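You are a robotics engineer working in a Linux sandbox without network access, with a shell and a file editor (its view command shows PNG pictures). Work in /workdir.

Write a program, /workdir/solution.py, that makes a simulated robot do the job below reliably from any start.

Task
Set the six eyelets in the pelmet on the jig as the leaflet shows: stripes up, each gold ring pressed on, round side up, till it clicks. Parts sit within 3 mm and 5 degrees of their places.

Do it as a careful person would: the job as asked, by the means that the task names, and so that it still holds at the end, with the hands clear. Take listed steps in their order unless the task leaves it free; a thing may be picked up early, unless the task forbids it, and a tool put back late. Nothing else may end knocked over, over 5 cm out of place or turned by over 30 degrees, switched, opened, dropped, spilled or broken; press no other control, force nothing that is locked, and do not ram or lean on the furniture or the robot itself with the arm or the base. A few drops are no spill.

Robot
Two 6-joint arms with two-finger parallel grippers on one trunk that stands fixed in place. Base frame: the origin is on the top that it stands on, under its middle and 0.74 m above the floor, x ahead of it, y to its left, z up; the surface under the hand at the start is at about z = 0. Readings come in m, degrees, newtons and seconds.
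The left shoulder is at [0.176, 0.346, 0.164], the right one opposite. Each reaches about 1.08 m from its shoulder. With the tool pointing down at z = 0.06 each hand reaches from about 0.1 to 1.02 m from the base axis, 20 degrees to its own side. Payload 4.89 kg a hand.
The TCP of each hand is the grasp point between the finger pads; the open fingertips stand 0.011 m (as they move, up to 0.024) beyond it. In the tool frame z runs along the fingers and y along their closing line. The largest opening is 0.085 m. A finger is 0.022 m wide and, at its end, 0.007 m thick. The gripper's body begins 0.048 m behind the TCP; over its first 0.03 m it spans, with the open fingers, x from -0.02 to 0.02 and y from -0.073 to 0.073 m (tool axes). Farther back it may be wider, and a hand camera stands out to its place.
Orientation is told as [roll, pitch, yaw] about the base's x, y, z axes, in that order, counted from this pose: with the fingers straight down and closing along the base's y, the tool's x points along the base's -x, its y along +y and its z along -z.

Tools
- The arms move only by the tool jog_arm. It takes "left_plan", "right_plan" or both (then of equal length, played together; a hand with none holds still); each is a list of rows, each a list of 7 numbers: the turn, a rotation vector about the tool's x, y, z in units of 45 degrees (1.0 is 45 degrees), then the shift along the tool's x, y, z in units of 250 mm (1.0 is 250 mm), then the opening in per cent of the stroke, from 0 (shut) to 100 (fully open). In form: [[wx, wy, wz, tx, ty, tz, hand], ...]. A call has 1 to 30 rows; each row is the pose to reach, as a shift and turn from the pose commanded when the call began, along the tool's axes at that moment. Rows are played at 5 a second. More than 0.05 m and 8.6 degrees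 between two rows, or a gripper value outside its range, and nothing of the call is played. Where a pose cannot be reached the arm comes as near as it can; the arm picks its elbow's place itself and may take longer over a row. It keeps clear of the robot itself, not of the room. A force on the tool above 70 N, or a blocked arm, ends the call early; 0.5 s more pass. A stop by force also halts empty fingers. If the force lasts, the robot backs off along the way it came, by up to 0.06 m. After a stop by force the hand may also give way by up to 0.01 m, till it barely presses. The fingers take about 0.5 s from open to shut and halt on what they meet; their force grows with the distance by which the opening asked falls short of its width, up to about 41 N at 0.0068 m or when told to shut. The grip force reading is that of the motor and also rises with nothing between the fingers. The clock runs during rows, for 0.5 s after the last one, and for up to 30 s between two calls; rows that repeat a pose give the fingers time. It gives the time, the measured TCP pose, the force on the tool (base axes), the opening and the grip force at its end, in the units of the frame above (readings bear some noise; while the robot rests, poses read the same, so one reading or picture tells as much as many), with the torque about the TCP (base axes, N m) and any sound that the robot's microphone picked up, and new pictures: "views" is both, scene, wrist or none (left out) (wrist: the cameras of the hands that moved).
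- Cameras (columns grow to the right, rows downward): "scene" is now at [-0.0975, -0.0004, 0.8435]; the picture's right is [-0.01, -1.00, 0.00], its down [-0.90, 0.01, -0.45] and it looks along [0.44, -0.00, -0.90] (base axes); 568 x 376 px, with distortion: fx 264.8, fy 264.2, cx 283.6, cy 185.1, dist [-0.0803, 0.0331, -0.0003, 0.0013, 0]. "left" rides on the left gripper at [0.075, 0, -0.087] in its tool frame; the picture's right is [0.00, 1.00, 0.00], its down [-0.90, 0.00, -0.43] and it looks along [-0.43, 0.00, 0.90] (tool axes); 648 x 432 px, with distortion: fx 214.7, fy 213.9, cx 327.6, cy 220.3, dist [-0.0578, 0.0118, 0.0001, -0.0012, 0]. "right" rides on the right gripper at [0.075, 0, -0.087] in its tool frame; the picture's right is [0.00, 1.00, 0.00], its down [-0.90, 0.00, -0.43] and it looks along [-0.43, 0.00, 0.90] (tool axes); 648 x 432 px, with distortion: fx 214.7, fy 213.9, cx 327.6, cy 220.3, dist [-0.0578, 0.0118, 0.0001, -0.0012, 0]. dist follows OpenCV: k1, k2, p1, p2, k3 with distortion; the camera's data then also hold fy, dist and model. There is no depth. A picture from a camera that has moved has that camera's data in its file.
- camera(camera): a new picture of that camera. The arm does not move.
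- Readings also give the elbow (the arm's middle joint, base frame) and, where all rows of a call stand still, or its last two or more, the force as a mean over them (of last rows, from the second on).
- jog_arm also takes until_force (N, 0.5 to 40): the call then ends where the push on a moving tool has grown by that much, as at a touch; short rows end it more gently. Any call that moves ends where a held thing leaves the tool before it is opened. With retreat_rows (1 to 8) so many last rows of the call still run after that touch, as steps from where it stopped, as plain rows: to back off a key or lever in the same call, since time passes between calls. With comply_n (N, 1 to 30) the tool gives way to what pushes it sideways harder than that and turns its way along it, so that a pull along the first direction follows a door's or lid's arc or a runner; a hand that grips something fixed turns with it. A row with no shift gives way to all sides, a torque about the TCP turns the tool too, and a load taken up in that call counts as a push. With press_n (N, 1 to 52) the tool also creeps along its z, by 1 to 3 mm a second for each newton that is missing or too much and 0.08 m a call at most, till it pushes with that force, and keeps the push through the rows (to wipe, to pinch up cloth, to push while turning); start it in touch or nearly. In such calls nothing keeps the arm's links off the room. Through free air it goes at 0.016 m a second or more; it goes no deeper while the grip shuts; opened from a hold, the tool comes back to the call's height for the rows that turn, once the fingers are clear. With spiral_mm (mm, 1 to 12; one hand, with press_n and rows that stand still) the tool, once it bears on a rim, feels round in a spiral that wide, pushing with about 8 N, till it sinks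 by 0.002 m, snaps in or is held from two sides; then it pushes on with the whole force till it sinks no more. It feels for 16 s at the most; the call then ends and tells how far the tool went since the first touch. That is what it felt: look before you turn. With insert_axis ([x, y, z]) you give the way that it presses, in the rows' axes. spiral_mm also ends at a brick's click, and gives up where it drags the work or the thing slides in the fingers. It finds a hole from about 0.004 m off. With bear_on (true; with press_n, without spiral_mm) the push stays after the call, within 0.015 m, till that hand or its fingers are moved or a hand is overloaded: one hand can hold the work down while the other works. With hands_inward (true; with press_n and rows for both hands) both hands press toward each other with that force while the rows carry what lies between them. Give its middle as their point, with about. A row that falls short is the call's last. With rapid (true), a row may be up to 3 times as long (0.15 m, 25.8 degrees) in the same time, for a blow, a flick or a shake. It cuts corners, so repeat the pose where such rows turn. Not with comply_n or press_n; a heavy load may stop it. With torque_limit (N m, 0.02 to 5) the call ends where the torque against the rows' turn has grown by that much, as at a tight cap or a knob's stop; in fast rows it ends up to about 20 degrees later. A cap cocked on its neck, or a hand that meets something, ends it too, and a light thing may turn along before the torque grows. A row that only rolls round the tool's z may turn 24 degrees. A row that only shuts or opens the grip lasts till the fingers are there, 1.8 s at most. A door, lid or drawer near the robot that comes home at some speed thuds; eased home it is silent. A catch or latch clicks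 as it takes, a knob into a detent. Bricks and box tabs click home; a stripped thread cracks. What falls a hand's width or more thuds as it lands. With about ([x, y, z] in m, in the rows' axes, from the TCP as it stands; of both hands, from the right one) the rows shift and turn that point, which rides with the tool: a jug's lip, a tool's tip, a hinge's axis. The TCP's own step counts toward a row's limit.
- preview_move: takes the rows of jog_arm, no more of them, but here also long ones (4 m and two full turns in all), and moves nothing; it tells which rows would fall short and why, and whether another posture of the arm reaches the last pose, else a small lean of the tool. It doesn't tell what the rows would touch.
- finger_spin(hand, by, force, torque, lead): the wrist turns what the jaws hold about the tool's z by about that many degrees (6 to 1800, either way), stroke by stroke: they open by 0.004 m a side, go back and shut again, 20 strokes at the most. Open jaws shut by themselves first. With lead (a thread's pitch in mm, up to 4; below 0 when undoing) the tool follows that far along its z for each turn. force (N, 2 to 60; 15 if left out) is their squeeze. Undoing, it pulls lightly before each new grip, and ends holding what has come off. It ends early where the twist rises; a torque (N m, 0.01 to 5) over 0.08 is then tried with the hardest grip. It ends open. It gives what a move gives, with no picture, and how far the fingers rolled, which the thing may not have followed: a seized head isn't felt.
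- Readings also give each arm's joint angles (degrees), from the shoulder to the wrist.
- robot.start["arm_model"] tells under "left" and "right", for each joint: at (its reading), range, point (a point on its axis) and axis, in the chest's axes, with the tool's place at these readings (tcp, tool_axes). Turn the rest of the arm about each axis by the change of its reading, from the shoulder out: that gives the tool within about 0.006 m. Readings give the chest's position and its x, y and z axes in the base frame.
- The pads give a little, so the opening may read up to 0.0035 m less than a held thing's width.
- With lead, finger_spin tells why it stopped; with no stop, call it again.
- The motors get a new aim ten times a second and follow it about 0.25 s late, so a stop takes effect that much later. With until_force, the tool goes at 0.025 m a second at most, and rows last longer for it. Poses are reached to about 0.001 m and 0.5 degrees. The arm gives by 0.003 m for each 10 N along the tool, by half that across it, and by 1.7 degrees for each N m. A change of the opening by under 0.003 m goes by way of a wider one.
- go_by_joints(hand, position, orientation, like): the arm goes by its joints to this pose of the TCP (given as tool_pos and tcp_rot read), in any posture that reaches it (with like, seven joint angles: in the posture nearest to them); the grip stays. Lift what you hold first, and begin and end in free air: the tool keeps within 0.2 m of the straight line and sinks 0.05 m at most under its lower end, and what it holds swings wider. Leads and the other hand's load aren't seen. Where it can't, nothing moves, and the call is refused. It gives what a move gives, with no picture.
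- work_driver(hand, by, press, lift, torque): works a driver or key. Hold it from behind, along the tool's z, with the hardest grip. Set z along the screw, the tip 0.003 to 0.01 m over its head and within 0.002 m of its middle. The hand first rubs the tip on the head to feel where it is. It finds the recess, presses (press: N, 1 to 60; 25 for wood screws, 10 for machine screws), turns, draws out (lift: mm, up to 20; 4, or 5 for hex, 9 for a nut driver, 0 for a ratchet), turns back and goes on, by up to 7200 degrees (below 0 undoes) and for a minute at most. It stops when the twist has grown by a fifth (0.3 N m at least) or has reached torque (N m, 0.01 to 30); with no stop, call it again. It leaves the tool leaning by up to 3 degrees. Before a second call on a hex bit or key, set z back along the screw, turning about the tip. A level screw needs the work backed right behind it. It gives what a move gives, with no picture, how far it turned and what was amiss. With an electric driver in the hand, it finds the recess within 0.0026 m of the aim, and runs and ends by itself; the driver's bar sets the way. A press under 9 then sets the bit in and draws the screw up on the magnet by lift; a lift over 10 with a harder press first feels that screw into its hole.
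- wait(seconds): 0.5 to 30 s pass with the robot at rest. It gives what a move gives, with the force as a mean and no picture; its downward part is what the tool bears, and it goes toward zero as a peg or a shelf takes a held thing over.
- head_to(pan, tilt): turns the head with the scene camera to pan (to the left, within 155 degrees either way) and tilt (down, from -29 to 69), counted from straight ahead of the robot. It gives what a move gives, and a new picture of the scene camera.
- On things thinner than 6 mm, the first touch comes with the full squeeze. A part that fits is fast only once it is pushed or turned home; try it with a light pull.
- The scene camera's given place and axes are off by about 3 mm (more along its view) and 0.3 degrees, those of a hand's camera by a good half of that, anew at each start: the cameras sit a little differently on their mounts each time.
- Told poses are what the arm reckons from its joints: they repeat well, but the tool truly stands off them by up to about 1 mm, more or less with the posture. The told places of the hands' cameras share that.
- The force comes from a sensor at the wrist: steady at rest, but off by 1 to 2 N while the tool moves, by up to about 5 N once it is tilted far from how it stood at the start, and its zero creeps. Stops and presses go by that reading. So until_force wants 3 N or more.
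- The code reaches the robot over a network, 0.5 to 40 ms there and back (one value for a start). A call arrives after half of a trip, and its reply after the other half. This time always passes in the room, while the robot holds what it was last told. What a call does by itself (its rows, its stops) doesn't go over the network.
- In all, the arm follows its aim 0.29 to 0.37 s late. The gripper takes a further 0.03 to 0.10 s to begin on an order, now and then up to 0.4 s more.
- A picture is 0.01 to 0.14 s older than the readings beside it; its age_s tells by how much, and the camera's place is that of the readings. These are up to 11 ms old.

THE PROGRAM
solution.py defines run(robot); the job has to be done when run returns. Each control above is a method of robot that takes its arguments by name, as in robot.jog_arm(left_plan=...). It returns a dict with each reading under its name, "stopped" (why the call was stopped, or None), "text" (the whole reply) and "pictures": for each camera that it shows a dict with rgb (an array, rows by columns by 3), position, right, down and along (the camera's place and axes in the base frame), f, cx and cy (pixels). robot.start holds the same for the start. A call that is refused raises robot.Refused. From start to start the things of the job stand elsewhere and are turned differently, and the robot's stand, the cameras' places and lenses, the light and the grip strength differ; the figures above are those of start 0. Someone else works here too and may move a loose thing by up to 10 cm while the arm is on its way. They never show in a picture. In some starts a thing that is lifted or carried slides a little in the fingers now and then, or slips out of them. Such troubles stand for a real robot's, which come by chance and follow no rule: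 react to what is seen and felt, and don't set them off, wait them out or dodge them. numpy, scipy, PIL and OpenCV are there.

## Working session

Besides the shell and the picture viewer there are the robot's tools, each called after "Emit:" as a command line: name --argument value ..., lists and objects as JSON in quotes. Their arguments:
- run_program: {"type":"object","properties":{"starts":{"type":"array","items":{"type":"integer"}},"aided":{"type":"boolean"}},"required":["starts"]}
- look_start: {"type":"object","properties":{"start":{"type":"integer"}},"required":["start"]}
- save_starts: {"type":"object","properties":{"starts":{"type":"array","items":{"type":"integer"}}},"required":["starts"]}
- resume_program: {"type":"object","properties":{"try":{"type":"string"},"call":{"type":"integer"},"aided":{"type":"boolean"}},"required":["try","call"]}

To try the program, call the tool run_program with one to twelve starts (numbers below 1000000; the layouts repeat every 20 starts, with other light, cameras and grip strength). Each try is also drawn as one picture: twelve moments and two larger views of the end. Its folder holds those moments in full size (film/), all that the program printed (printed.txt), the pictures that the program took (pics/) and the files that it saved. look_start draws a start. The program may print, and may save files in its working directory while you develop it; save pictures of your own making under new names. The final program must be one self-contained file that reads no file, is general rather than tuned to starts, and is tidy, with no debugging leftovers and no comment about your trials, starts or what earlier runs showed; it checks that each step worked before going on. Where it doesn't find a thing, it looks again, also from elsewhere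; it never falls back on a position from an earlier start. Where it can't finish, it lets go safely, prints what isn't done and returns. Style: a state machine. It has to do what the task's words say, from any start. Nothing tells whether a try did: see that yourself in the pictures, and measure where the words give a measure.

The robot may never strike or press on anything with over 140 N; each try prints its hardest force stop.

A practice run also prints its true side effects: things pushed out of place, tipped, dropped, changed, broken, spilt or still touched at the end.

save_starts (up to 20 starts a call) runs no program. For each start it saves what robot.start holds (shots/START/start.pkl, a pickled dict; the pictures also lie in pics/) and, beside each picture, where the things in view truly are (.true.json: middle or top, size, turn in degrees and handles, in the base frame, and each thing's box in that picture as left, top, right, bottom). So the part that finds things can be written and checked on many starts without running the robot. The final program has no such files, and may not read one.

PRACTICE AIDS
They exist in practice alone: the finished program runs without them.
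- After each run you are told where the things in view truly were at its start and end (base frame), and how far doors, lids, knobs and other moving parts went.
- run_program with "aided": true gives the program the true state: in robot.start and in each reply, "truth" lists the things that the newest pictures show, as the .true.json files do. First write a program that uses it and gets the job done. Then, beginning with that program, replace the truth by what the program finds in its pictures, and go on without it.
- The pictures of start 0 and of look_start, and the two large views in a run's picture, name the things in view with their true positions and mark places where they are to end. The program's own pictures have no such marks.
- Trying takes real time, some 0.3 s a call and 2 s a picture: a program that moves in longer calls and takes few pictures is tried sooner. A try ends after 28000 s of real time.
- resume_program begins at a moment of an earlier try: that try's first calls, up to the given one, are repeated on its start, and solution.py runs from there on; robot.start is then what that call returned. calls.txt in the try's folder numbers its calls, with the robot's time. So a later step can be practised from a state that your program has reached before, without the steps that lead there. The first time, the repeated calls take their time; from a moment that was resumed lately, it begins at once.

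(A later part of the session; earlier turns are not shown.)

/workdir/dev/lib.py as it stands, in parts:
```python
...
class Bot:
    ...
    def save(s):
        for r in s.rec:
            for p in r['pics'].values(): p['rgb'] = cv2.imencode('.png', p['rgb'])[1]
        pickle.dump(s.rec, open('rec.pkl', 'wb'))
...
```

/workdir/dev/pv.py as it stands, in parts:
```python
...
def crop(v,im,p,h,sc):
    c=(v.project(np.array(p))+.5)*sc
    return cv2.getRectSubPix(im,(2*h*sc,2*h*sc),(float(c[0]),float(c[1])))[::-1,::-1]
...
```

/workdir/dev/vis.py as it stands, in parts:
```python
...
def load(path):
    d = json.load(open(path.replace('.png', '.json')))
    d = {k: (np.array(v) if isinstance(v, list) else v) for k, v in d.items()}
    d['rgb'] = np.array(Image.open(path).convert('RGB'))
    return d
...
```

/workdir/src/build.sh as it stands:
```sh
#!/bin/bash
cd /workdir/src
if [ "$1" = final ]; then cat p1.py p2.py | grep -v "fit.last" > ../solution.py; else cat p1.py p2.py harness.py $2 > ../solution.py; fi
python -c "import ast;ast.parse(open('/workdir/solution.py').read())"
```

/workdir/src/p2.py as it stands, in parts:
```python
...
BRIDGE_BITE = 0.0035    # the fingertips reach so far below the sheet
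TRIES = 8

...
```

```bash
cd /workdir; sed -i 's/^TRIES = 8$/TRIES = 12/' src/p2.py; src/build.sh final; wc solution.py; grep -n -i "truth\|open(\|pickle\|debug\|fit.last\|print(" solution.py; python -m pyflakes solution.py 2>&1 | head; awk 'length>120' solution.py | wc -l; cp solution.py solution_v2.py; sed -n 400,418p solution.py
```

```text
 1116  6213 52337 solution.py
635:                print(f"{self.describe(self.step)}: {setback}")
640:            print("Not done:", ", ".join(map(self.describe, self.steps)))
python3.13: No module named pyflakes
0

def find_row(view, shape, heights):
    """The jig, strip or pelmet, if the view shows it."""
    slack = (0.01, 0.01, 0.01, 5, 6, 3)
    tries = [fit([view], shape.edges, guess @ Pose(np.zeros(3), turn([0, pitch, 0])), slack, 0.006)
             for guess in search(view, shape, heights)[:3] for pitch in (0.0, -0.35, 0.35)]
    tries = [match for match in tries if match.support > 0.5 and match.seen > 0.6]
    if not tries:
        return None
    best = max(tries, key=lambda match: match.support * match.seen - 0.003 * match.pose.tilt)
    return fit([view], shape.edges, best.pose, slack).pose


class Setback(Exception):
    """A step did not work; it is begun again."""


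class Hand:
    """One arm. Its rows are reckoned from the measured pose."""
```

Emit:
run_program --starts '[200,201,202,203,204,205]'

```text
start 200: the program ran to its end; ended at 377 s after 224 calls; force stops 0; side effects: none; picture: runs/037_start200/film.png
truly, at the start (base frame, m): buckram strip middle [0.414, 0.277, 0.025], turned -90.0 degrees; striped pelmet middle [0.409, -0.215, 0.026], turned -90.0 degrees; eyelet collar middle [0.197, 0.446, 0.014], turned -89.0 degrees; eyelet collar middle [0.198, 0.373, 0.014], turned -89.0 degrees; eyelet collar middle [0.2, 0.3, 0.014], turned -89.0 degrees; eyelet collar middle [0.269, 0.447, 0.014], turned -89.0 degrees; eyelet collar middle [0.27, 0.374, 0.014], turned -89.0 degrees; eyelet collar middle [0.272, 0.301, 0.014], turned -89.0 degrees; eyelet ring middle [0.204, -0.306, 0.009], turned -91.0 degrees; eyelet ring middle [0.203, -0.379, 0.009], turned -91.0 degrees; eyelet ring middle [0.203, -0.452, 0.009], turned -91.0 degrees; eyelet ring middle [0.276, -0.306, 0.009], turned -91.0 degrees; eyelet ring middle [0.275, -0.379, 0.009], turned -91.0 degrees; eyelet ring middle [0.275, -0.452, 0.009], turned -91.0 degrees; leaflet middle [0.595, 0.045, 0.133], turned -92.0 degrees; pelmet rest middle [0.41, -0.215, 0.012], turned -90.0 degrees
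truly, at the end (base frame, m): buckram strip middle [0.271, 0.01, 0.029], turned -90.0 degrees; striped pelmet middle [0.243, 0.01, 0.031], turned -90.0 degrees; eyelet collar middle [0.27, 0.185, 0.029], turned -131.0 degrees; eyelet collar middle [0.271, 0.045, 0.029], turned -101.0 degrees; eyelet collar middle [0.271, -0.094, 0.029], turned -78.0 degrees; eyelet collar middle [0.27, 0.115, 0.029], turned -126.0 degrees; eyelet collar middle [0.27, -0.025, 0.029], turned -105.0 degrees; eyelet collar middle [0.271, -0.164, 0.029], turned -86.0 degrees; eyelet ring middle [0.27, 0.115, 0.037], turned -98.0 degrees; eyelet ring middle [0.27, -0.025, 0.037], turned -77.0 degrees; eyelet ring middle [0.271, -0.164, 0.037], turned -48.0 degrees; eyelet ring middle [0.27, 0.185, 0.037], turned -88.0 degrees; eyelet ring middle [0.271, 0.045, 0.037], turned -70.0 degrees; eyelet ring middle [0.271, -0.094, 0.037], turned -52.0 degrees; buckram rest middle [0.414, 0.277, 0.012], turned -90.0 degrees; front ring tray middle [0.239, -0.379, 0.005], turned -91.0 degrees

start 201: the program ran to its end; ended at 402 s after 239 calls; force stops 0; side effects: none; picture: runs/037_start201/film.png
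truly, at the start (base frame, m): buckram strip middle [0.414, 0.257, 0.025], turned -93.0 degrees; striped pelmet middle [0.409, -0.215, 0.026], turned -90.0 degrees; eyelet collar middle [0.216, 0.463, 0.014], turned -90.0 degrees; eyelet collar middle [0.216, 0.39, 0.014], turned -90.0 degrees; eyelet collar middle [0.216, 0.317, 0.014], turned -90.0 degrees; eyelet collar middle [0.288, 0.463, 0.014], turned -90.0 degrees; eyelet collar middle [0.288, 0.39, 0.014], turned -90.0 degrees; eyelet collar middle [0.288, 0.317, 0.014], turned -90.0 degrees; eyelet ring middle [0.202, -0.374, 0.009], turned -86.0 degrees; eyelet ring middle [0.207, -0.447, 0.009], turned -86.0 degrees; eyelet ring middle [0.27, -0.297, 0.009], turned -86.0 degrees; eyelet ring middle [0.274, -0.37, 0.009], turned -86.0 degrees; eyelet ring middle [0.279, -0.443, 0.009], turned -86.0 degrees; leaflet middle [0.588, 0.05, 0.133], turned -90.0 degrees; back ring tray middle [0.252, 0.39, 0.005], turned -90.0 degrees; pelmet rest middle [0.41, -0.215, 0.012], turned -90.0 degrees
truly, at the end (base frame, m): buckram strip middle [0.27, 0.011, 0.029], turned -90.0 degrees; striped pelmet middle [0.243, 0.01, 0.031], turned -90.0 degrees; eyelet collar middle [0.27, 0.185, 0.029], turned -135.0 degrees; eyelet collar middle [0.27, 0.045, 0.029], turned -107.0 degrees; eyelet collar middle [0.27, -0.095, 0.029], turned -85.0 degrees; eyelet collar middle [0.27, 0.115, 0.029], turned -132.0 degrees; eyelet collar middle [0.271, -0.025, 0.029], turned -112.0 degrees; eyelet collar middle [0.27, -0.165, 0.029], turned -96.0 degrees; eyelet ring middle [0.271, -0.025, 0.037], turned -74.0 degrees; eyelet ring middle [0.27, -0.165, 0.037], turned -45.0 degrees; eyelet ring middle [0.27, 0.185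, 0.037], turned -87.0 degrees; eyelet ring middle [0.27, -0.095, 0.037], turned -51.0 degrees; buckram rest middle [0.414, 0.257, 0.012], turned -93.0 degrees; back ring tray middle [0.252, 0.39, 0.005], turned -90.0 degrees; front ring tray middle [0.238, -0.372, 0.005], turned -86.0 degrees; pelmet rest middle [0.41, -0.215, 0.012], turned -90.0 degrees

start 202: the program ran to its end; ended at 362 s after 228 calls; force stops 0; side effects: none; picture: runs/037_start202/film.png
truly, at the start (base frame, m): buckram strip middle [0.406, 0.272, 0.025], turned -89.0 degrees; striped pelmet middle [0.395, -0.22, 0.026], turned -91.0 degrees; eyelet collar middle [0.206, 0.452, 0.014], turned -92.0 degrees; eyelet collar middle [0.203, 0.379, 0.014], turned -92.0 degrees; eyelet collar middle [0.2, 0.306, 0.014], turned -92.0 degrees; eyelet collar middle [0.277, 0.45, 0.014], turned -92.0 degrees; eyelet collar middle [0.275, 0.377, 0.014], turned -92.0 degrees; eyelet collar middle [0.272, 0.304, 0.014], turned -92.0 degrees; eyelet ring middle [0.214, -0.29, 0.009], turned -90.0 degrees; eyelet ring middle [0.214, -0.363, 0.009], turned -90.0 degrees; eyelet ring middle [0.214, -0.436, 0.009], turned -90.0 degrees; eyelet ring middle [0.286, -0.29, 0.009], turned -90.0 degrees; eyelet ring middle [0.286, -0.363, 0.009], turned -90.0 degrees; eyelet ring middle [0.286, -0.436, 0.009], turned -90.0 degrees; leaflet middle [0.585, 0.028, 0.133], turned -89.0 degrees; pelmet rest middle [0.395, -0.22, 0.012], turned -91.0 degrees
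truly, at the end (base frame, m): buckram strip middle [0.271, 0.011, 0.029], turned -90.0 degrees; striped pelmet middle [0.243, 0.011, 0.031], turned -90.0 degrees; eyelet collar middle [0.271, 0.185, 0.029], turned -135.0 degrees; eyelet collar middle [0.271, 0.046, 0.029], turned -106.0 degrees; eyelet collar middle [0.27, -0.095, 0.029], turned -83.0 degrees; eyelet collar middle [0.269, 0.115, 0.029], turned -131.0 degrees; eyelet collar middle [0.27, -0.024, 0.029], turned -110.0 degrees; eyelet collar middle [0.27, -0.165, 0.029], turned -94.0 degrees; eyelet ring middle [0.269, 0.115, 0.037], turned -100.0 degrees; eyelet ring middle [0.27, -0.024, 0.037], turned -81.0 degrees; eyelet ring middle [0.27, -0.165, 0.037], turned -54.0 degrees; eyelet ring middle [0.271, 0.185, 0.037], turned -90.0 degrees; eyelet ring middle [0.27, -0.095, 0.037], turned -56.0 degrees; buckram rest middle [0.406, 0.272, 0.012], turned -89.0 degrees; front ring tray middle [0.25, -0.363, 0.005], turned -90.0 degrees; back ring tray middle [0.239, 0.378, 0.005], turned -92.0 degrees

start 203: the program ran to its end; ended at 378 s after 224 calls; force stops 0; side effects: none; picture: runs/037_start203/film.png
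truly, at the start (base frame, m): buckram strip middle [0.41, 0.235, 0.025], turned -90.0 degrees; striped pelmet middle [0.419, -0.259, 0.026], turned -92.0 degrees; eyelet collar middle [0.211, 0.458, 0.014], turned -89.0 degrees; eyelet collar middle [0.213, 0.385, 0.014], turned -89.0 degrees; eyelet collar middle [0.214, 0.312, 0.014], turned -89.0 degrees; eyelet collar middle [0.283, 0.459, 0.014], turned -89.0 degrees; eyelet collar middle [0.285, 0.386, 0.014], turned -89.0 degrees; eyelet collar middle [0.286, 0.313, 0.014], turned -89.0 degrees; eyelet ring middle [0.213, -0.304, 0.009], turned -93.0 degrees; eyelet ring middle [0.209, -0.377, 0.009], turned -93.0 degrees; eyelet ring middle [0.204, -0.45, 0.009], turned -93.0 degrees; eyelet ring middle [0.284, -0.308, 0.009], turned -93.0 degrees; eyelet ring middle [0.28, -0.381, 0.009], turned -93.0 degrees; eyelet ring middle [0.276, -0.454, 0.009], turned -93.0 degrees; leaflet middle [0.611, -0.033, 0.133], turned -89.0 degrees; buckram rest middle [0.41, 0.235, 0.012], turned -90.0 degrees
truly, at the end (base frame, m): buckram strip middle [0.271, 0.011, 0.029], turned -90.0 degrees; striped pelmet middle [0.243, 0.01, 0.031], turned -90.0 degrees; eyelet collar middle [0.271, 0.186, 0.029], turned -134.0 degrees; eyelet collar middle [0.271, 0.045, 0.029], turned -106.0 degrees; eyelet collar middle [0.27, -0.095, 0.029], turned -83.0 degrees; eyelet collar middle [0.27, 0.115, 0.029], turned -129.0 degrees; eyelet collar middle [0.27, -0.024, 0.029], turned -109.0 degrees; eyelet collar middle [0.271, -0.165, 0.029], turned -93.0 degrees; eyelet ring middle [0.271, 0.186, 0.037], turned -100.0 degrees; eyelet ring middle [0.27, -0.024, 0.037], turned -79.0 degrees; eyelet ring middle [0.271,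 -0.165, 0.037], turned -51.0 degrees; eyelet ring middle [0.27, 0.115, 0.037], turned -90.0 degrees; eyelet ring middle [0.271, 0.045, 0.037], turned -73.0 degrees; eyelet ring middle [0.27, -0.095, 0.037], turned -54.0 degrees; pelmet rest middle [0.42, -0.259, 0.012], turned -92.0 degrees; back ring tray middle [0.249, 0.385, 0.005], turned -89.0 degrees

start 204: the program ran to its end; ended at 392 s after 233 calls; force stops 0; side effects: none; picture: runs/037_start204/film.png
truly, at the start (base frame, m): buckram strip middle [0.421, 0.282, 0.025], turned -89.0 degrees; striped pelmet middle [0.395, -0.224, 0.026], turned -91.0 degrees; eyelet collar middle [0.196, 0.456, 0.014], turned -89.0 degrees; eyelet collar middle [0.198, 0.383, 0.014], turned -89.0 degrees; eyelet collar middle [0.199, 0.31, 0.014], turned -89.0 degrees; eyelet collar middle [0.268, 0.458, 0.014], turned -89.0 degrees; eyelet collar middle [0.27, 0.385, 0.014], turned -89.0 degrees; eyelet collar middle [0.271, 0.312, 0.014], turned -89.0 degrees; eyelet ring middle [0.214, -0.29, 0.009], turned -90.0 degrees; eyelet ring middle [0.214, -0.363, 0.009], turned -90.0 degrees; eyelet ring middle [0.214, -0.436, 0.009], turned -90.0 degrees; eyelet ring middle [0.286, -0.29, 0.009], turned -90.0 degrees; eyelet ring middle [0.286, -0.363, 0.009], turned -90.0 degrees; eyelet ring middle [0.286, -0.436, 0.009], turned -90.0 degrees; leaflet middle [0.607, 0.018, 0.133], turned -93.0 degrees; buckram rest middle [0.421, 0.282, 0.012], turned -89.0 degrees
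truly, at the end (base frame, m): buckram strip middle [0.27, 0.01, 0.029], turned -90.0 degrees; striped pelmet middle [0.243, 0.01, 0.031], turned -90.0 degrees; eyelet collar middle [0.27, 0.186, 0.029], turned -136.0 degrees; eyelet collar middle [0.27, 0.046, 0.029], turned -105.0 degrees; eyelet collar middle [0.271, -0.025, 0.029], turned -78.0 degrees; eyelet collar middle [0.27, 0.115, 0.029], turned -130.0 degrees; eyelet collar middle [0.271, -0.095, 0.029], turned -108.0 degrees; eyelet collar middle [0.27, -0.165, 0.029], turned -91.0 degrees; eyelet ring middle [0.27, 0.115, 0.037], turned -100.0 degrees; eyelet ring middle [0.271, -0.025, 0.037], turned -81.0 degrees; eyelet ring middle [0.271, -0.095, 0.037], turned -53.0 degrees; eyelet ring middle [0.27, 0.186, 0.037], turned -90.0 degrees; eyelet ring middle [0.27, 0.046, 0.037], turned -74.0 degrees; eyelet ring middle [0.27, -0.165, 0.037], turned -76.0 degrees; buckram rest middle [0.421, 0.282, 0.012], turned -89.0 degrees; front ring tray middle [0.25, -0.363, 0.005], turned -90.0 degrees

start 205: the program ran to its end; ended at 381 s after 232 calls; force stops 0; side effects: none; picture: runs/037_start205/film.png
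truly, at the start (base frame, m): buckram strip middle [0.396, 0.236, 0.025], turned -89.0 degrees; striped pelmet middle [0.406, -0.216, 0.026], turned -93.0 degrees; eyelet collar middle [0.214, 0.456, 0.014], turned -90.0 degrees; eyelet collar middle [0.214, 0.383, 0.014], turned -90.0 degrees; eyelet collar middle [0.214, 0.31, 0.014], turned -90.0 degrees; eyelet collar middle [0.286, 0.456, 0.014], turned -90.0 degrees; eyelet collar middle [0.286, 0.383, 0.014], turned -90.0 degrees; eyelet collar middle [0.286, 0.31, 0.014], turned -90.0 degrees; eyelet ring middle [0.207, -0.285, 0.009], turned -94.0 degrees; eyelet ring middle [0.202, -0.358, 0.009], turned -94.0 degrees; eyelet ring middle [0.196, -0.431, 0.009], turned -94.0 degrees; eyelet ring middle [0.279, -0.29, 0.009], turned -94.0 degrees; eyelet ring middle [0.274, -0.363, 0.009], turned -94.0 degrees; eyelet ring middle [0.268, -0.436, 0.009], turned -94.0 degrees; buckram rest middle [0.396, 0.236, 0.012], turned -89.0 degrees; pelmet rest middle [0.407, -0.216, 0.012], turned -93.0 degrees
truly, at the end (base frame, m): buckram strip middle [0.271, 0.01, 0.029], turned -90.0 degrees; striped pelmet middle [0.244, 0.01, 0.031], turned -90.0 degrees; eyelet collar middle [0.27, 0.185, 0.029], turned -134.0 degrees; eyelet collar middle [0.27, 0.045, 0.029], turned -106.0 degrees; eyelet collar middle [0.271, -0.095, 0.029], turned -84.0 degrees; eyelet collar middle [0.27, 0.114, 0.029], turned -129.0 degrees; eyelet collar middle [0.271, -0.025, 0.029], turned -109.0 degrees; eyelet collar middle [0.271, -0.165, 0.029], turned -93.0 degrees; eyelet ring middle [0.27, 0.185, 0.037], turned -105.0 degrees; eyelet ring middle [0.27, 0.045, 0.037], turned -88.0 degrees; eyelet ring middle [0.271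, -0.165, 0.037], turned -60.0 degrees; eyelet ring middle [0.27, 0.114, 0.037], turned -96.0 degrees; eyelet ring middle [0.271, -0.025, 0.037], turned -80.0 degrees; eyelet ring middle [0.271, -0.095, 0.037], turned -61.0 degrees; back ring tray middle [0.25, 0.383, 0.005], turned -90.0 degrees; buckram rest middle [0.396, 0.236, 0.012], turned -89.0 degrees
```

```bash
cd /workdir; for d in runs/037_start20*; do echo == $d; cat $d/printed.txt; done; ls runs/037_start201 runs/037_start201/film; ls runs/037_start201/pics | tail -5; head -20 runs/037_start201/calls.txt
```

```text
== runs/037_start200
== runs/037_start201
== runs/037_start202
== runs/037_start203
== runs/037_start204
== runs/037_start205
runs/037_start201:
calls.txt
film
film.png
pics
printed.txt
solution.py

runs/037_start201/film:
00_0s.png
01_26s.png
02_50s.png
03_70s.png
04_92s.png
05_116s.png
06_145s.png
07_184s.png
08_227s.png
09_269s.png
10_333s.png
11_402s.png
267_right.png
275_right.json
275_right.png
276_right.json
276_right.png
1 1.5 s jog_arm
2 3.7 s jog_arm
3 4.8 s jog_arm
4 6.8 s jog_arm
5 10.1 s jog_arm
6 12.6 s jog_arm
7 14.9 s jog_arm
8 19.6 s jog_arm
9 22.5 s jog_arm
10 25.8 s jog_arm
11 29.1 s jog_arm
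12 31.5 s jog_arm
13 33.8 s jog_arm
14 38.5 s jog_arm
15 41.4 s jog_arm
16 43.7 s jog_arm
17 47.4 s jog_arm
18 47.7 s preview_move
19 49.5 s jog_arm
20 52.3 s jog_arm
```

View /workdir/runs/037_start201/film.png

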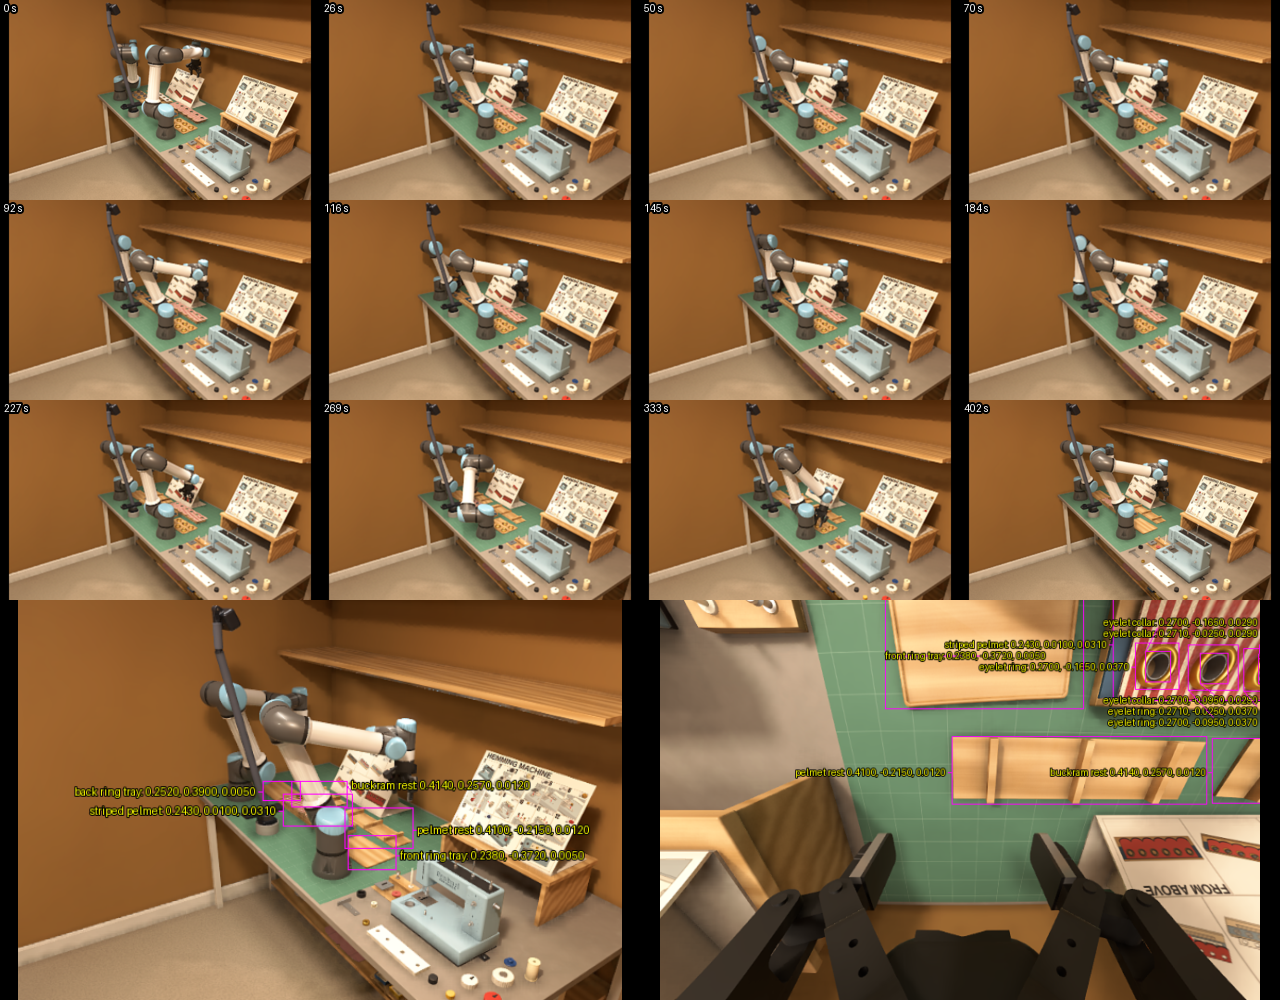

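```bash
cd /workdir; cat > dev/endsheet.py <<'E'
import sys,glob,os,json
from PIL import Image,ImageDraw
out=sys.argv[1]; dirs=sys.argv[2:]
tiles=[]
for d in dirs:
    ps=sorted(glob.glob(d+'/pics/*_right.png'))
    best=None
    for p in ps[::-1]:
        j=json.load(open(p[:-4]+'.json'))
        pos=j.get('position')
        if abs(pos[1]-0.01)<0.02 and pos[2]>0.15: best=p;break
    im=Image.open(best).convert('RGB')
    im=im.crop((60,60,600,300)).resize((810,360),Image.LANCZOS)
    ImageDraw.Draw(im).text((5,5),best,fill=(255,255,0))
    tiles.append(im)
W=Image.new('RGB',(1620,360*((len(tiles)+1)//2)))
for i,t in enumerate(tiles): W.paste(t,(810*(i%2),360*(i//2)))
W.save(out)
E
python dev/endsheet.py /tmp/end037.png runs/037_start20*; cat runs/037_start201/pics/275_right.json | head -30
```

```text
{"position": [0.2547, -0.1733, 0.1978], "right": [-0.5009, 0.8655, 0.0038], "down": [0.862, 0.4993, -0.0875], "along": [-0.0776, -0.0406, -0.9962], "f": 214.7, "cx": 327.6, "cy": 220.3, "fy": 213.9, "dist": [-0.0578, 0.0118, 0.0001, -0.0012, 0], "model": "radial", "age_s": 0.023}
```

View /tmp/end037.png

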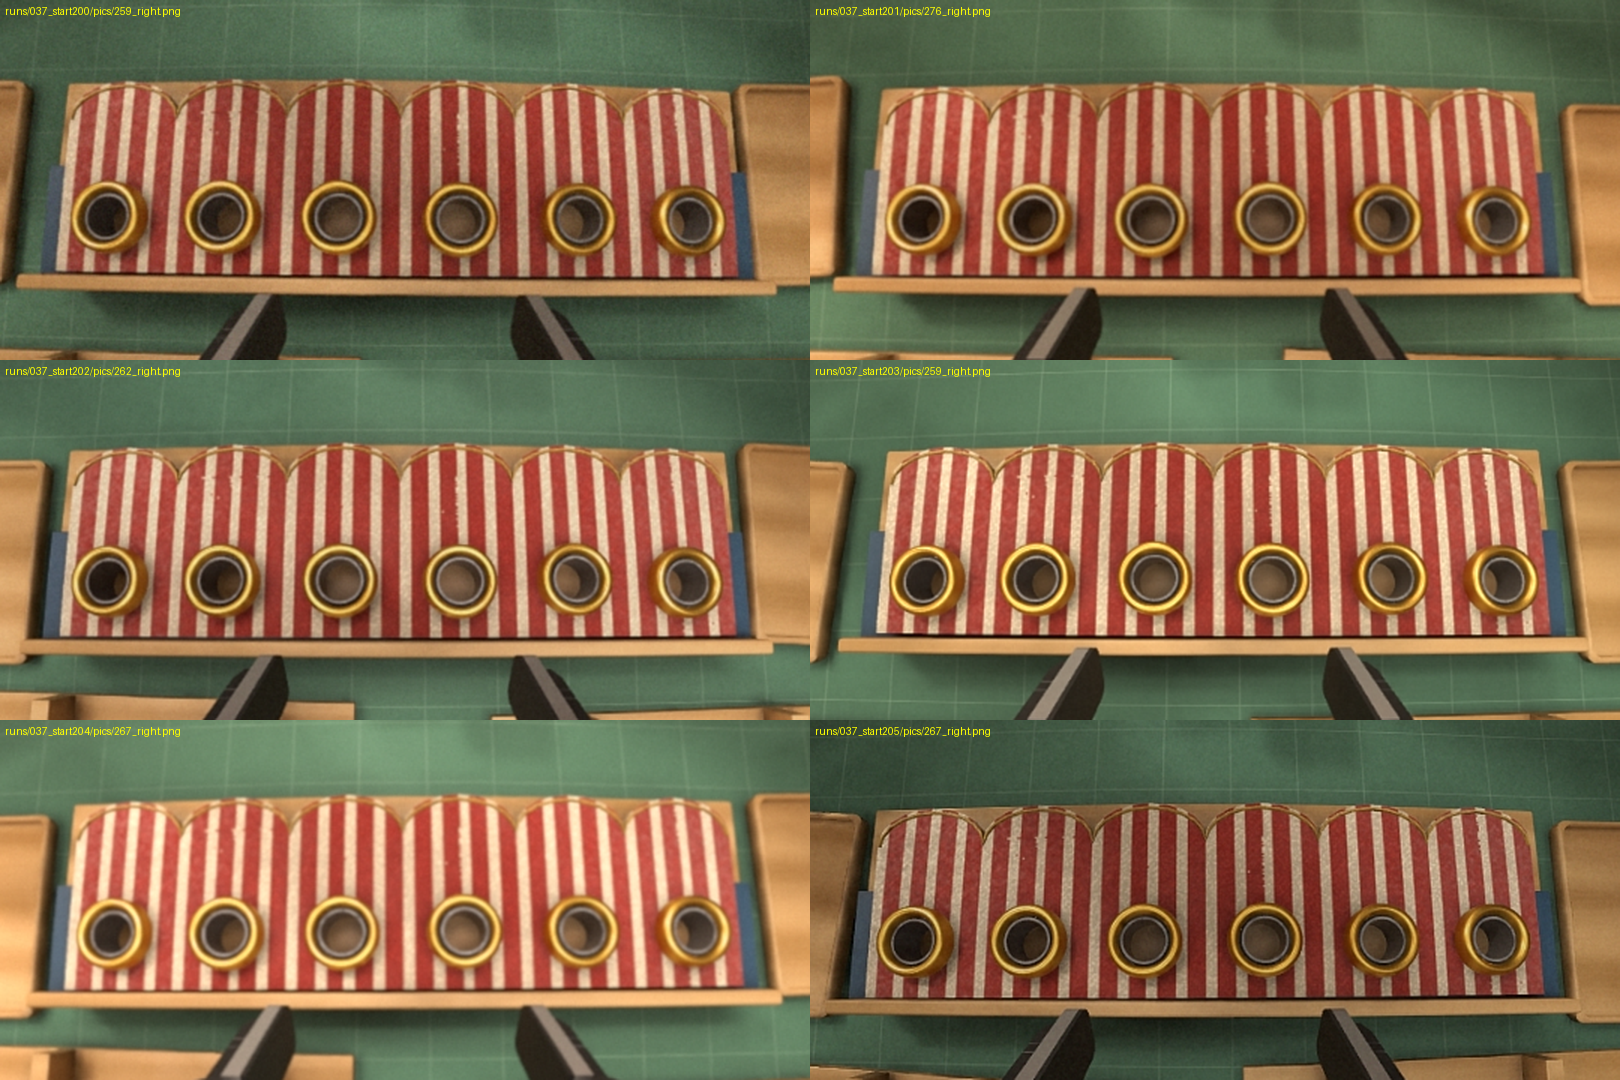

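Emit:
run_program --starts '[206,207,208,209,210,211,212]'

```text
start 206: the program ran to its end; ended at 413 s after 249 calls; force stops 0; side effects: none; picture: runs/038_start206/film.png
truly, at the start (base frame, m): buckram strip middle [0.399, 0.242, 0.025], turned -90.0 degrees; striped pelmet middle [0.407, -0.242, 0.026], turned -91.0 degrees; eyelet collar middle [0.206, 0.448, 0.014], turned -86.0 degrees; eyelet collar middle [0.21, 0.375, 0.014], turned -86.0 degrees; eyelet collar middle [0.215, 0.303, 0.014], turned -86.0 degrees; eyelet collar middle [0.278, 0.453, 0.014], turned -86.0 degrees; eyelet collar middle [0.282, 0.38, 0.014], turned -86.0 degrees; eyelet collar middle [0.287, 0.307, 0.014], turned -86.0 degrees; eyelet ring middle [0.218, -0.285, 0.009], turned -93.0 degrees; eyelet ring middle [0.215, -0.358, 0.009], turned -93.0 degrees; eyelet ring middle [0.211, -0.431, 0.009], turned -93.0 degrees; eyelet ring middle [0.29, -0.288, 0.009], turned -93.0 degrees; eyelet ring middle [0.287, -0.361, 0.009], turned -93.0 degrees; eyelet ring middle [0.283, -0.434, 0.009], turned -93.0 degrees; leaflet middle [0.597, 0.031, 0.133], turned -86.0 degrees; pelmet rest middle [0.408, -0.242, 0.012], turned -91.0 degrees
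truly, at the end (base frame, m): buckram strip middle [0.27, 0.01, 0.029], turned -90.0 degrees; striped pelmet middle [0.243, 0.01, 0.031], turned -90.0 degrees; eyelet collar middle [0.271, 0.185, 0.029], turned -128.0 degrees; eyelet collar middle [0.271, -0.025, 0.029], turned -101.0 degrees; eyelet collar middle [0.27, -0.166, 0.029], turned -77.0 degrees; eyelet collar middle [0.27, 0.114, 0.029], turned -126.0 degrees; eyelet collar middle [0.27, 0.044, 0.029], turned -103.0 degrees; eyelet collar middle [0.27, -0.094, 0.029], turned -89.0 degrees; eyelet ring middle [0.271, 0.185, 0.037], turned -102.0 degrees; eyelet ring middle [0.271, -0.025, 0.037], turned -84.0 degrees; eyelet ring middle [0.27, -0.166, 0.037], turned -58.0 degrees; eyelet ring middle [0.27, 0.114, 0.037], turned -93.0 degrees; eyelet ring middle [0.27, 0.044, 0.037], turned -78.0 degrees; eyelet ring middle [0.27, -0.094, 0.037], turned -59.0 degrees; buckram rest middle [0.399, 0.242, 0.012], turned -90.0 degrees; front ring tray middle [0.251, -0.36, 0.005], turned -93.0 degrees

start 207: the program ran to its end; ended at 371 s after 226 calls; force stops 0; side effects: none; picture: runs/038_start207/film.png
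truly, at the start (base frame, m): buckram strip middle [0.417, 0.281, 0.025], turned -95.0 degrees; striped pelmet middle [0.405, -0.237, 0.026], turned -94.0 degrees; eyelet collar middle [0.217, 0.458, 0.014], turned -97.0 degrees; eyelet collar middle [0.209, 0.386, 0.014], turned -97.0 degrees; eyelet collar middle [0.2, 0.313, 0.014], turned -97.0 degrees; eyelet collar middle [0.289, 0.45, 0.014], turned -97.0 degrees; eyelet collar middle [0.28, 0.377, 0.014], turned -97.0 degrees; eyelet collar middle [0.272, 0.305, 0.014], turned -97.0 degrees; eyelet ring middle [0.205, -0.304, 0.009], turned -89.0 degrees; eyelet ring middle [0.206, -0.377, 0.009], turned -89.0 degrees; eyelet ring middle [0.207, -0.45, 0.009], turned -89.0 degrees; eyelet ring middle [0.277, -0.303, 0.009], turned -89.0 degrees; eyelet ring middle [0.278, -0.376, 0.009], turned -89.0 degrees; eyelet ring middle [0.279, -0.449, 0.009], turned -89.0 degrees; leaflet middle [0.609, -0.014, 0.133], turned -90.0 degrees; buckram rest middle [0.417, 0.281, 0.012], turned -95.0 degrees
truly, at the end (base frame, m): buckram strip middle [0.269, 0.011, 0.029], turned -90.0 degrees; striped pelmet middle [0.243, 0.01, 0.031], turned -90.0 degrees; eyelet collar middle [0.27, 0.186, 0.029], turned -140.0 degrees; eyelet collar middle [0.27, 0.045, 0.029], turned -113.0 degrees; eyelet collar middle [0.269, -0.094, 0.029], turned -89.0 degrees; eyelet collar middle [0.271, 0.115, 0.029], turned -134.0 degrees; eyelet collar middle [0.27, -0.025, 0.029], turned -115.0 degrees; eyelet collar middle [0.27, -0.165, 0.029], turned -99.0 degrees; eyelet ring middle [0.271, 0.115, 0.037], turned -97.0 degrees; eyelet ring middle [0.27, -0.025, 0.037], turned -75.0 degrees; eyelet ring middle [0.27, -0.165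, 0.037], turned -48.0 degrees; eyelet ring middle [0.27, 0.186, 0.037], turned -87.0 degrees; eyelet ring middle [0.27, 0.045, 0.037], turned -70.0 degrees; eyelet ring middle [0.269, -0.094, 0.037], turned -52.0 degrees; buckram rest middle [0.417, 0.281, 0.012], turned -95.0 degrees; back ring tray middle [0.245, 0.382, 0.005], turned -97.0 degrees

start 208: the program ran to its end; ended at 381 s after 228 calls; force stops 0; side effects: none; picture: runs/038_start208/film.png
truly, at the start (base frame, m): buckram strip middle [0.42, 0.291, 0.025], turned -88.0 degrees; striped pelmet middle [0.401, -0.215, 0.026], turned -93.0 degrees; eyelet collar middle [0.193, 0.456, 0.014], turned -77.0 degrees; eyelet collar middle [0.209, 0.385, 0.014], turned -77.0 degrees; eyelet collar middle [0.225, 0.314, 0.014], turned -77.0 degrees; eyelet collar middle [0.263, 0.472, 0.014], turned -77.0 degrees; eyelet collar middle [0.279, 0.401, 0.014], turned -77.0 degrees; eyelet collar middle [0.295, 0.329, 0.014], turned -77.0 degrees; eyelet ring middle [0.211, -0.297, 0.009], turned -89.0 degrees; eyelet ring middle [0.213, -0.37, 0.009], turned -89.0 degrees; eyelet ring middle [0.215, -0.443, 0.009], turned -89.0 degrees; eyelet ring middle [0.283, -0.295, 0.009], turned -89.0 degrees; eyelet ring middle [0.285, -0.368, 0.009], turned -89.0 degrees; eyelet ring middle [0.287, -0.441, 0.009], turned -89.0 degrees; leaflet middle [0.597, 0.017, 0.133], turned -91.0 degrees; buckram rest middle [0.42, 0.291, 0.012], turned -88.0 degrees
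truly, at the end (base frame, m): buckram strip middle [0.271, 0.01, 0.029], turned -90.0 degrees; striped pelmet middle [0.244, 0.01, 0.031], turned -90.0 degrees; eyelet collar middle [0.271, 0.115, 0.029], turned -123.0 degrees; eyelet collar middle [0.271, -0.026, 0.029], turned -95.0 degrees; eyelet collar middle [0.27, -0.164, 0.029], turned -76.0 degrees; eyelet collar middle [0.271, 0.184, 0.029], turned -122.0 degrees; eyelet collar middle [0.27, 0.045, 0.029], turned -102.0 degrees; eyelet collar middle [0.271, -0.095, 0.029], turned -86.0 degrees; eyelet ring middle [0.271, 0.115, 0.037], turned -98.0 degrees; eyelet ring middle [0.271, -0.026, 0.037], turned -77.0 degrees; eyelet ring middle [0.27, -0.164, 0.037], turned -51.0 degrees; eyelet ring middle [0.271, 0.184, 0.037], turned -87.0 degrees; eyelet ring middle [0.27, 0.045, 0.037], turned -71.0 degrees; eyelet ring middle [0.271, -0.095, 0.037], turned -53.0 degrees; buckram rest middle [0.42, 0.291, 0.012], turned -88.0 degrees; front ring tray middle [0.249, -0.369, 0.005], turned -89.0 degrees

start 209: the program ran to its end; ended at 388 s after 235 calls; force stops 0; side effects: none; picture: runs/038_start209/film.png
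truly, at the start (base frame, m): buckram strip middle [0.397, 0.252, 0.025], turned -88.0 degrees; striped pelmet middle [0.396, -0.217, 0.026], turned -89.0 degrees; eyelet collar middle [0.196, 0.452, 0.014], turned -89.0 degrees; eyelet collar middle [0.197, 0.379, 0.014], turned -89.0 degrees; eyelet collar middle [0.198, 0.306, 0.014], turned -89.0 degrees; eyelet collar middle [0.268, 0.453, 0.014], turned -89.0 degrees; eyelet collar middle [0.269, 0.38, 0.014], turned -89.0 degrees; eyelet collar middle [0.27, 0.307, 0.014], turned -89.0 degrees; eyelet ring middle [0.2, -0.29, 0.009], turned -90.0 degrees; eyelet ring middle [0.2, -0.363, 0.009], turned -90.0 degrees; eyelet ring middle [0.201, -0.436, 0.009], turned -90.0 degrees; eyelet ring middle [0.272, -0.289, 0.009], turned -90.0 degrees; eyelet ring middle [0.272, -0.362, 0.009], turned -90.0 degrees; eyelet ring middle [0.273, -0.435, 0.009], turned -90.0 degrees; leaflet middle [0.605, -0.039, 0.133], turned -90.0 degrees; pelmet rest middle [0.396, -0.217, 0.012], turned -89.0 degrees
truly, at the end (base frame, m): buckram strip middle [0.27, 0.011, 0.029], turned -90.0 degrees; striped pelmet middle [0.243, 0.01, 0.031], turned -90.0 degrees; eyelet collar middle [0.27, 0.186, 0.029], turned -133.0 degrees; eyelet collar middle [0.27, 0.046, 0.029], turned -102.0 degrees; eyelet collar middle [0.271, -0.095, 0.029], turned -79.0 degrees; eyelet collar middle [0.271, 0.115, 0.029], turned -129.0 degrees; eyelet collar middle [0.27, -0.025, 0.029], turned -107.0 degrees; eyelet collar middle [0.271, -0.165, 0.029], turned -91.0 degrees; eyelet ring middle [0.271, 0.115, 0.037], turned -99.0 degrees; eyelet ring middle [0.27, -0.025, 0.037], turned -83.0 degrees; eyelet ring middle [0.271, -0.095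, 0.037], turned -53.0 degrees; eyelet ring middle [0.27, 0.186, 0.037], turned -91.0 degrees; eyelet ring middle [0.27, 0.046, 0.037], turned -75.0 degrees; eyelet ring middle [0.271, -0.165, 0.037], turned -70.0 degrees; buckram rest middle [0.397, 0.252, 0.012], turned -88.0 degrees; front ring tray middle [0.236, -0.362, 0.005], turned -90.0 degrees

start 210: the program ran to its end; ended at 386 s after 226 calls; force stops 0; side effects: none; picture: runs/038_start210/film.png
truly, at the start (base frame, m): buckram strip middle [0.413, 0.247, 0.025], turned -87.0 degrees; striped pelmet middle [0.42, -0.304, 0.026], turned -90.0 degrees; eyelet collar middle [0.216, 0.474, 0.014], turned -95.0 degrees; eyelet collar middle [0.21, 0.402, 0.014], turned -95.0 degrees; eyelet collar middle [0.203, 0.329, 0.014], turned -95.0 degrees; eyelet collar middle [0.288, 0.468, 0.014], turned -95.0 degrees; eyelet collar middle [0.281, 0.396, 0.014], turned -95.0 degrees; eyelet collar middle [0.275, 0.323, 0.014], turned -95.0 degrees; eyelet ring middle [0.198, -0.283, 0.009], turned -88.0 degrees; eyelet ring middle [0.201, -0.356, 0.009], turned -88.0 degrees; eyelet ring middle [0.204, -0.429, 0.009], turned -88.0 degrees; eyelet ring middle [0.27, -0.28, 0.009], turned -88.0 degrees; eyelet ring middle [0.273, -0.353, 0.009], turned -88.0 degrees; eyelet ring middle [0.276, -0.426, 0.009], turned -88.0 degrees; leaflet middle [0.62, 0.059, 0.133], turned -89.0 degrees; buckram rest middle [0.413, 0.247, 0.012], turned -87.0 degrees
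truly, at the end (base frame, m): buckram strip middle [0.271, 0.01, 0.029], turned -90.0 degrees; striped pelmet middle [0.243, 0.01, 0.031], turned -90.0 degrees; eyelet collar middle [0.27, 0.185, 0.029], turned -144.0 degrees; eyelet collar middle [0.27, 0.045, 0.029], turned -117.0 degrees; eyelet collar middle [0.271, -0.095, 0.029], turned -93.0 degrees; eyelet collar middle [0.27, 0.116, 0.029], turned -136.0 degrees; eyelet collar middle [0.27, -0.025, 0.029], turned -118.0 degrees; eyelet collar middle [0.27, -0.165, 0.029], turned -100.0 degrees; eyelet ring middle [0.27, 0.116, 0.037], turned -98.0 degrees; eyelet ring middle [0.27, -0.025, 0.037], turned -81.0 degrees; eyelet ring middle [0.27, -0.165, 0.037], turned -53.0 degrees; eyelet ring middle [0.27, 0.185, 0.037], turned -91.0 degrees; eyelet ring middle [0.27, 0.045, 0.037], turned -75.0 degrees; eyelet ring middle [0.271, -0.095, 0.037], turned -56.0 degrees; pelmet rest middle [0.421, -0.304, 0.012], turned -90.0 degrees; buckram rest middle [0.413, 0.247, 0.012], turned -87.0 degrees

start 211: the program ran to its end; ended at 385 s after 236 calls; force stops 0; side effects: none; picture: runs/038_start211/film.png
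truly, at the start (base frame, m): buckram strip middle [0.404, 0.249, 0.025], turned -90.0 degrees; striped pelmet middle [0.394, -0.238, 0.026], turned -89.0 degrees; eyelet collar middle [0.221, 0.379, 0.014], turned -92.0 degrees; eyelet collar middle [0.219, 0.306, 0.014], turned -92.0 degrees; eyelet collar middle [0.295, 0.449, 0.014], turned -92.0 degrees; eyelet collar middle [0.293, 0.376, 0.014], turned -92.0 degrees; eyelet collar middle [0.29, 0.303, 0.014], turned -92.0 degrees; eyelet ring middle [0.207, -0.3, 0.009], turned -95.0 degrees; eyelet ring middle [0.2, -0.373, 0.009], turned -95.0 degrees; eyelet ring middle [0.194, -0.446, 0.009], turned -95.0 degrees; eyelet ring middle [0.278, -0.307, 0.009], turned -95.0 degrees; eyelet ring middle [0.272, -0.379, 0.009], turned -95.0 degrees; eyelet ring middle [0.266, -0.452, 0.009], turned -95.0 degrees; leaflet middle [0.605, 0.052, 0.133], turned -95.0 degrees; buckram rest middle [0.404, 0.249, 0.012], turned -90.0 degrees; pelmet rest middle [0.395, -0.238, 0.012], turned -89.0 degrees
truly, at the end (base frame, m): buckram strip middle [0.27, 0.011, 0.029], turned -90.0 degrees; striped pelmet middle [0.243, 0.01, 0.031], turned -90.0 degrees; eyelet collar middle [0.27, 0.185, 0.029], turned -135.0 degrees; eyelet collar middle [0.27, 0.045, 0.029], turned -106.0 degrees; eyelet collar middle [0.27, -0.095, 0.029], turned -84.0 degrees; eyelet collar middle [0.27, 0.115, 0.029], turned -131.0 degrees; eyelet collar middle [0.271, -0.025, 0.029], turned -111.0 degrees; eyelet collar middle [0.27, -0.165, 0.029], turned -95.0 degrees; eyelet ring middle [0.27, 0.185, 0.037], turned -103.0 degrees; eyelet ring middle [0.27, 0.045, 0.037], turned -83.0 degrees; eyelet ring middle [0.27, -0.165, 0.037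], turned -53.0 degrees; eyelet ring middle [0.27, 0.115, 0.037], turned -93.0 degrees; eyelet ring middle [0.271, -0.025, 0.037], turned -76.0 degrees; eyelet ring middle [0.27, -0.095, 0.037], turned -55.0 degrees; back ring tray middle [0.257, 0.378, 0.005], turned -92.0 degrees; buckram rest middle [0.404, 0.249, 0.012], turned -90.0 degrees

start 212: the program ran to its end; ended at 409 s after 248 calls; force stops 0; side effects: none; picture: runs/038_start212/film.png
truly, at the start (base frame, m): buckram strip middle [0.405, 0.248, 0.025], turned -89.0 degrees; striped pelmet middle [0.41, -0.242, 0.026], turned -92.0 degrees; eyelet collar middle [0.206, 0.453, 0.014], turned -85.0 degrees; eyelet collar middle [0.213, 0.38, 0.014], turned -85.0 degrees; eyelet collar middle [0.219, 0.307, 0.014], turned -85.0 degrees; eyelet collar middle [0.278, 0.459, 0.014], turned -85.0 degrees; eyelet collar middle [0.284, 0.387, 0.014], turned -85.0 degrees; eyelet collar middle [0.291, 0.314, 0.014], turned -85.0 degrees; eyelet ring middle [0.202, -0.295, 0.009], turned -84.0 degrees; eyelet ring middle [0.209, -0.367, 0.009], turned -84.0 degrees; eyelet ring middle [0.216, -0.44, 0.009], turned -84.0 degrees; eyelet ring middle [0.273, -0.288, 0.009], turned -84.0 degrees; eyelet ring middle [0.28, -0.36, 0.009], turned -84.0 degrees; eyelet ring middle [0.288, -0.433, 0.009], turned -84.0 degrees; leaflet middle [0.61, 0.017, 0.133], turned -93.0 degrees; buckram rest middle [0.405, 0.248, 0.012], turned -89.0 degrees
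truly, at the end (base frame, m): buckram strip middle [0.27, 0.01, 0.029], turned -90.0 degrees; striped pelmet middle [0.243, 0.01, 0.031], turned -90.0 degrees; eyelet collar middle [0.27, 0.185, 0.029], turned -128.0 degrees; eyelet collar middle [0.27, -0.025, 0.029], turned -102.0 degrees; eyelet collar middle [0.271, -0.165, 0.029], turned -77.0 degrees; eyelet collar middle [0.269, 0.116, 0.029], turned -125.0 degrees; eyelet collar middle [0.27, 0.045, 0.029], turned -106.0 degrees; eyelet collar middle [0.27, -0.095, 0.029], turned -89.0 degrees; eyelet ring middle [0.269, 0.116, 0.037], turned -94.0 degrees; eyelet ring middle [0.27, -0.025, 0.037], turned -75.0 degrees; eyelet ring middle [0.271, -0.165, 0.037], turned -64.0 degrees; eyelet ring middle [0.27, 0.185, 0.037], turned -86.0 degrees; eyelet ring middle [0.27, 0.045, 0.037], turned -69.0 degrees; eyelet ring middle [0.27, -0.095, 0.037], turned -51.0 degrees; buckram rest middle [0.405, 0.248, 0.012], turned -89.0 degrees; back ring tray middle [0.248, 0.383, 0.005], turned -85.0 degrees
ring 1: it is no longer where it was seen
```

```bash
cd /workdir; for d in runs/038_start2*; do echo == $d; cat $d/printed.txt; done; python dev/endsheet.py /tmp/end038.png runs/038_start2*; cmp solution.py runs/038_start212/solution.py && echo same
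```

```text
== runs/038_start206
== runs/038_start207
== runs/038_start208
== runs/038_start209
== runs/038_start210
== runs/038_start211
== runs/038_start212
ring 1: it is no longer where it was seen
same
```

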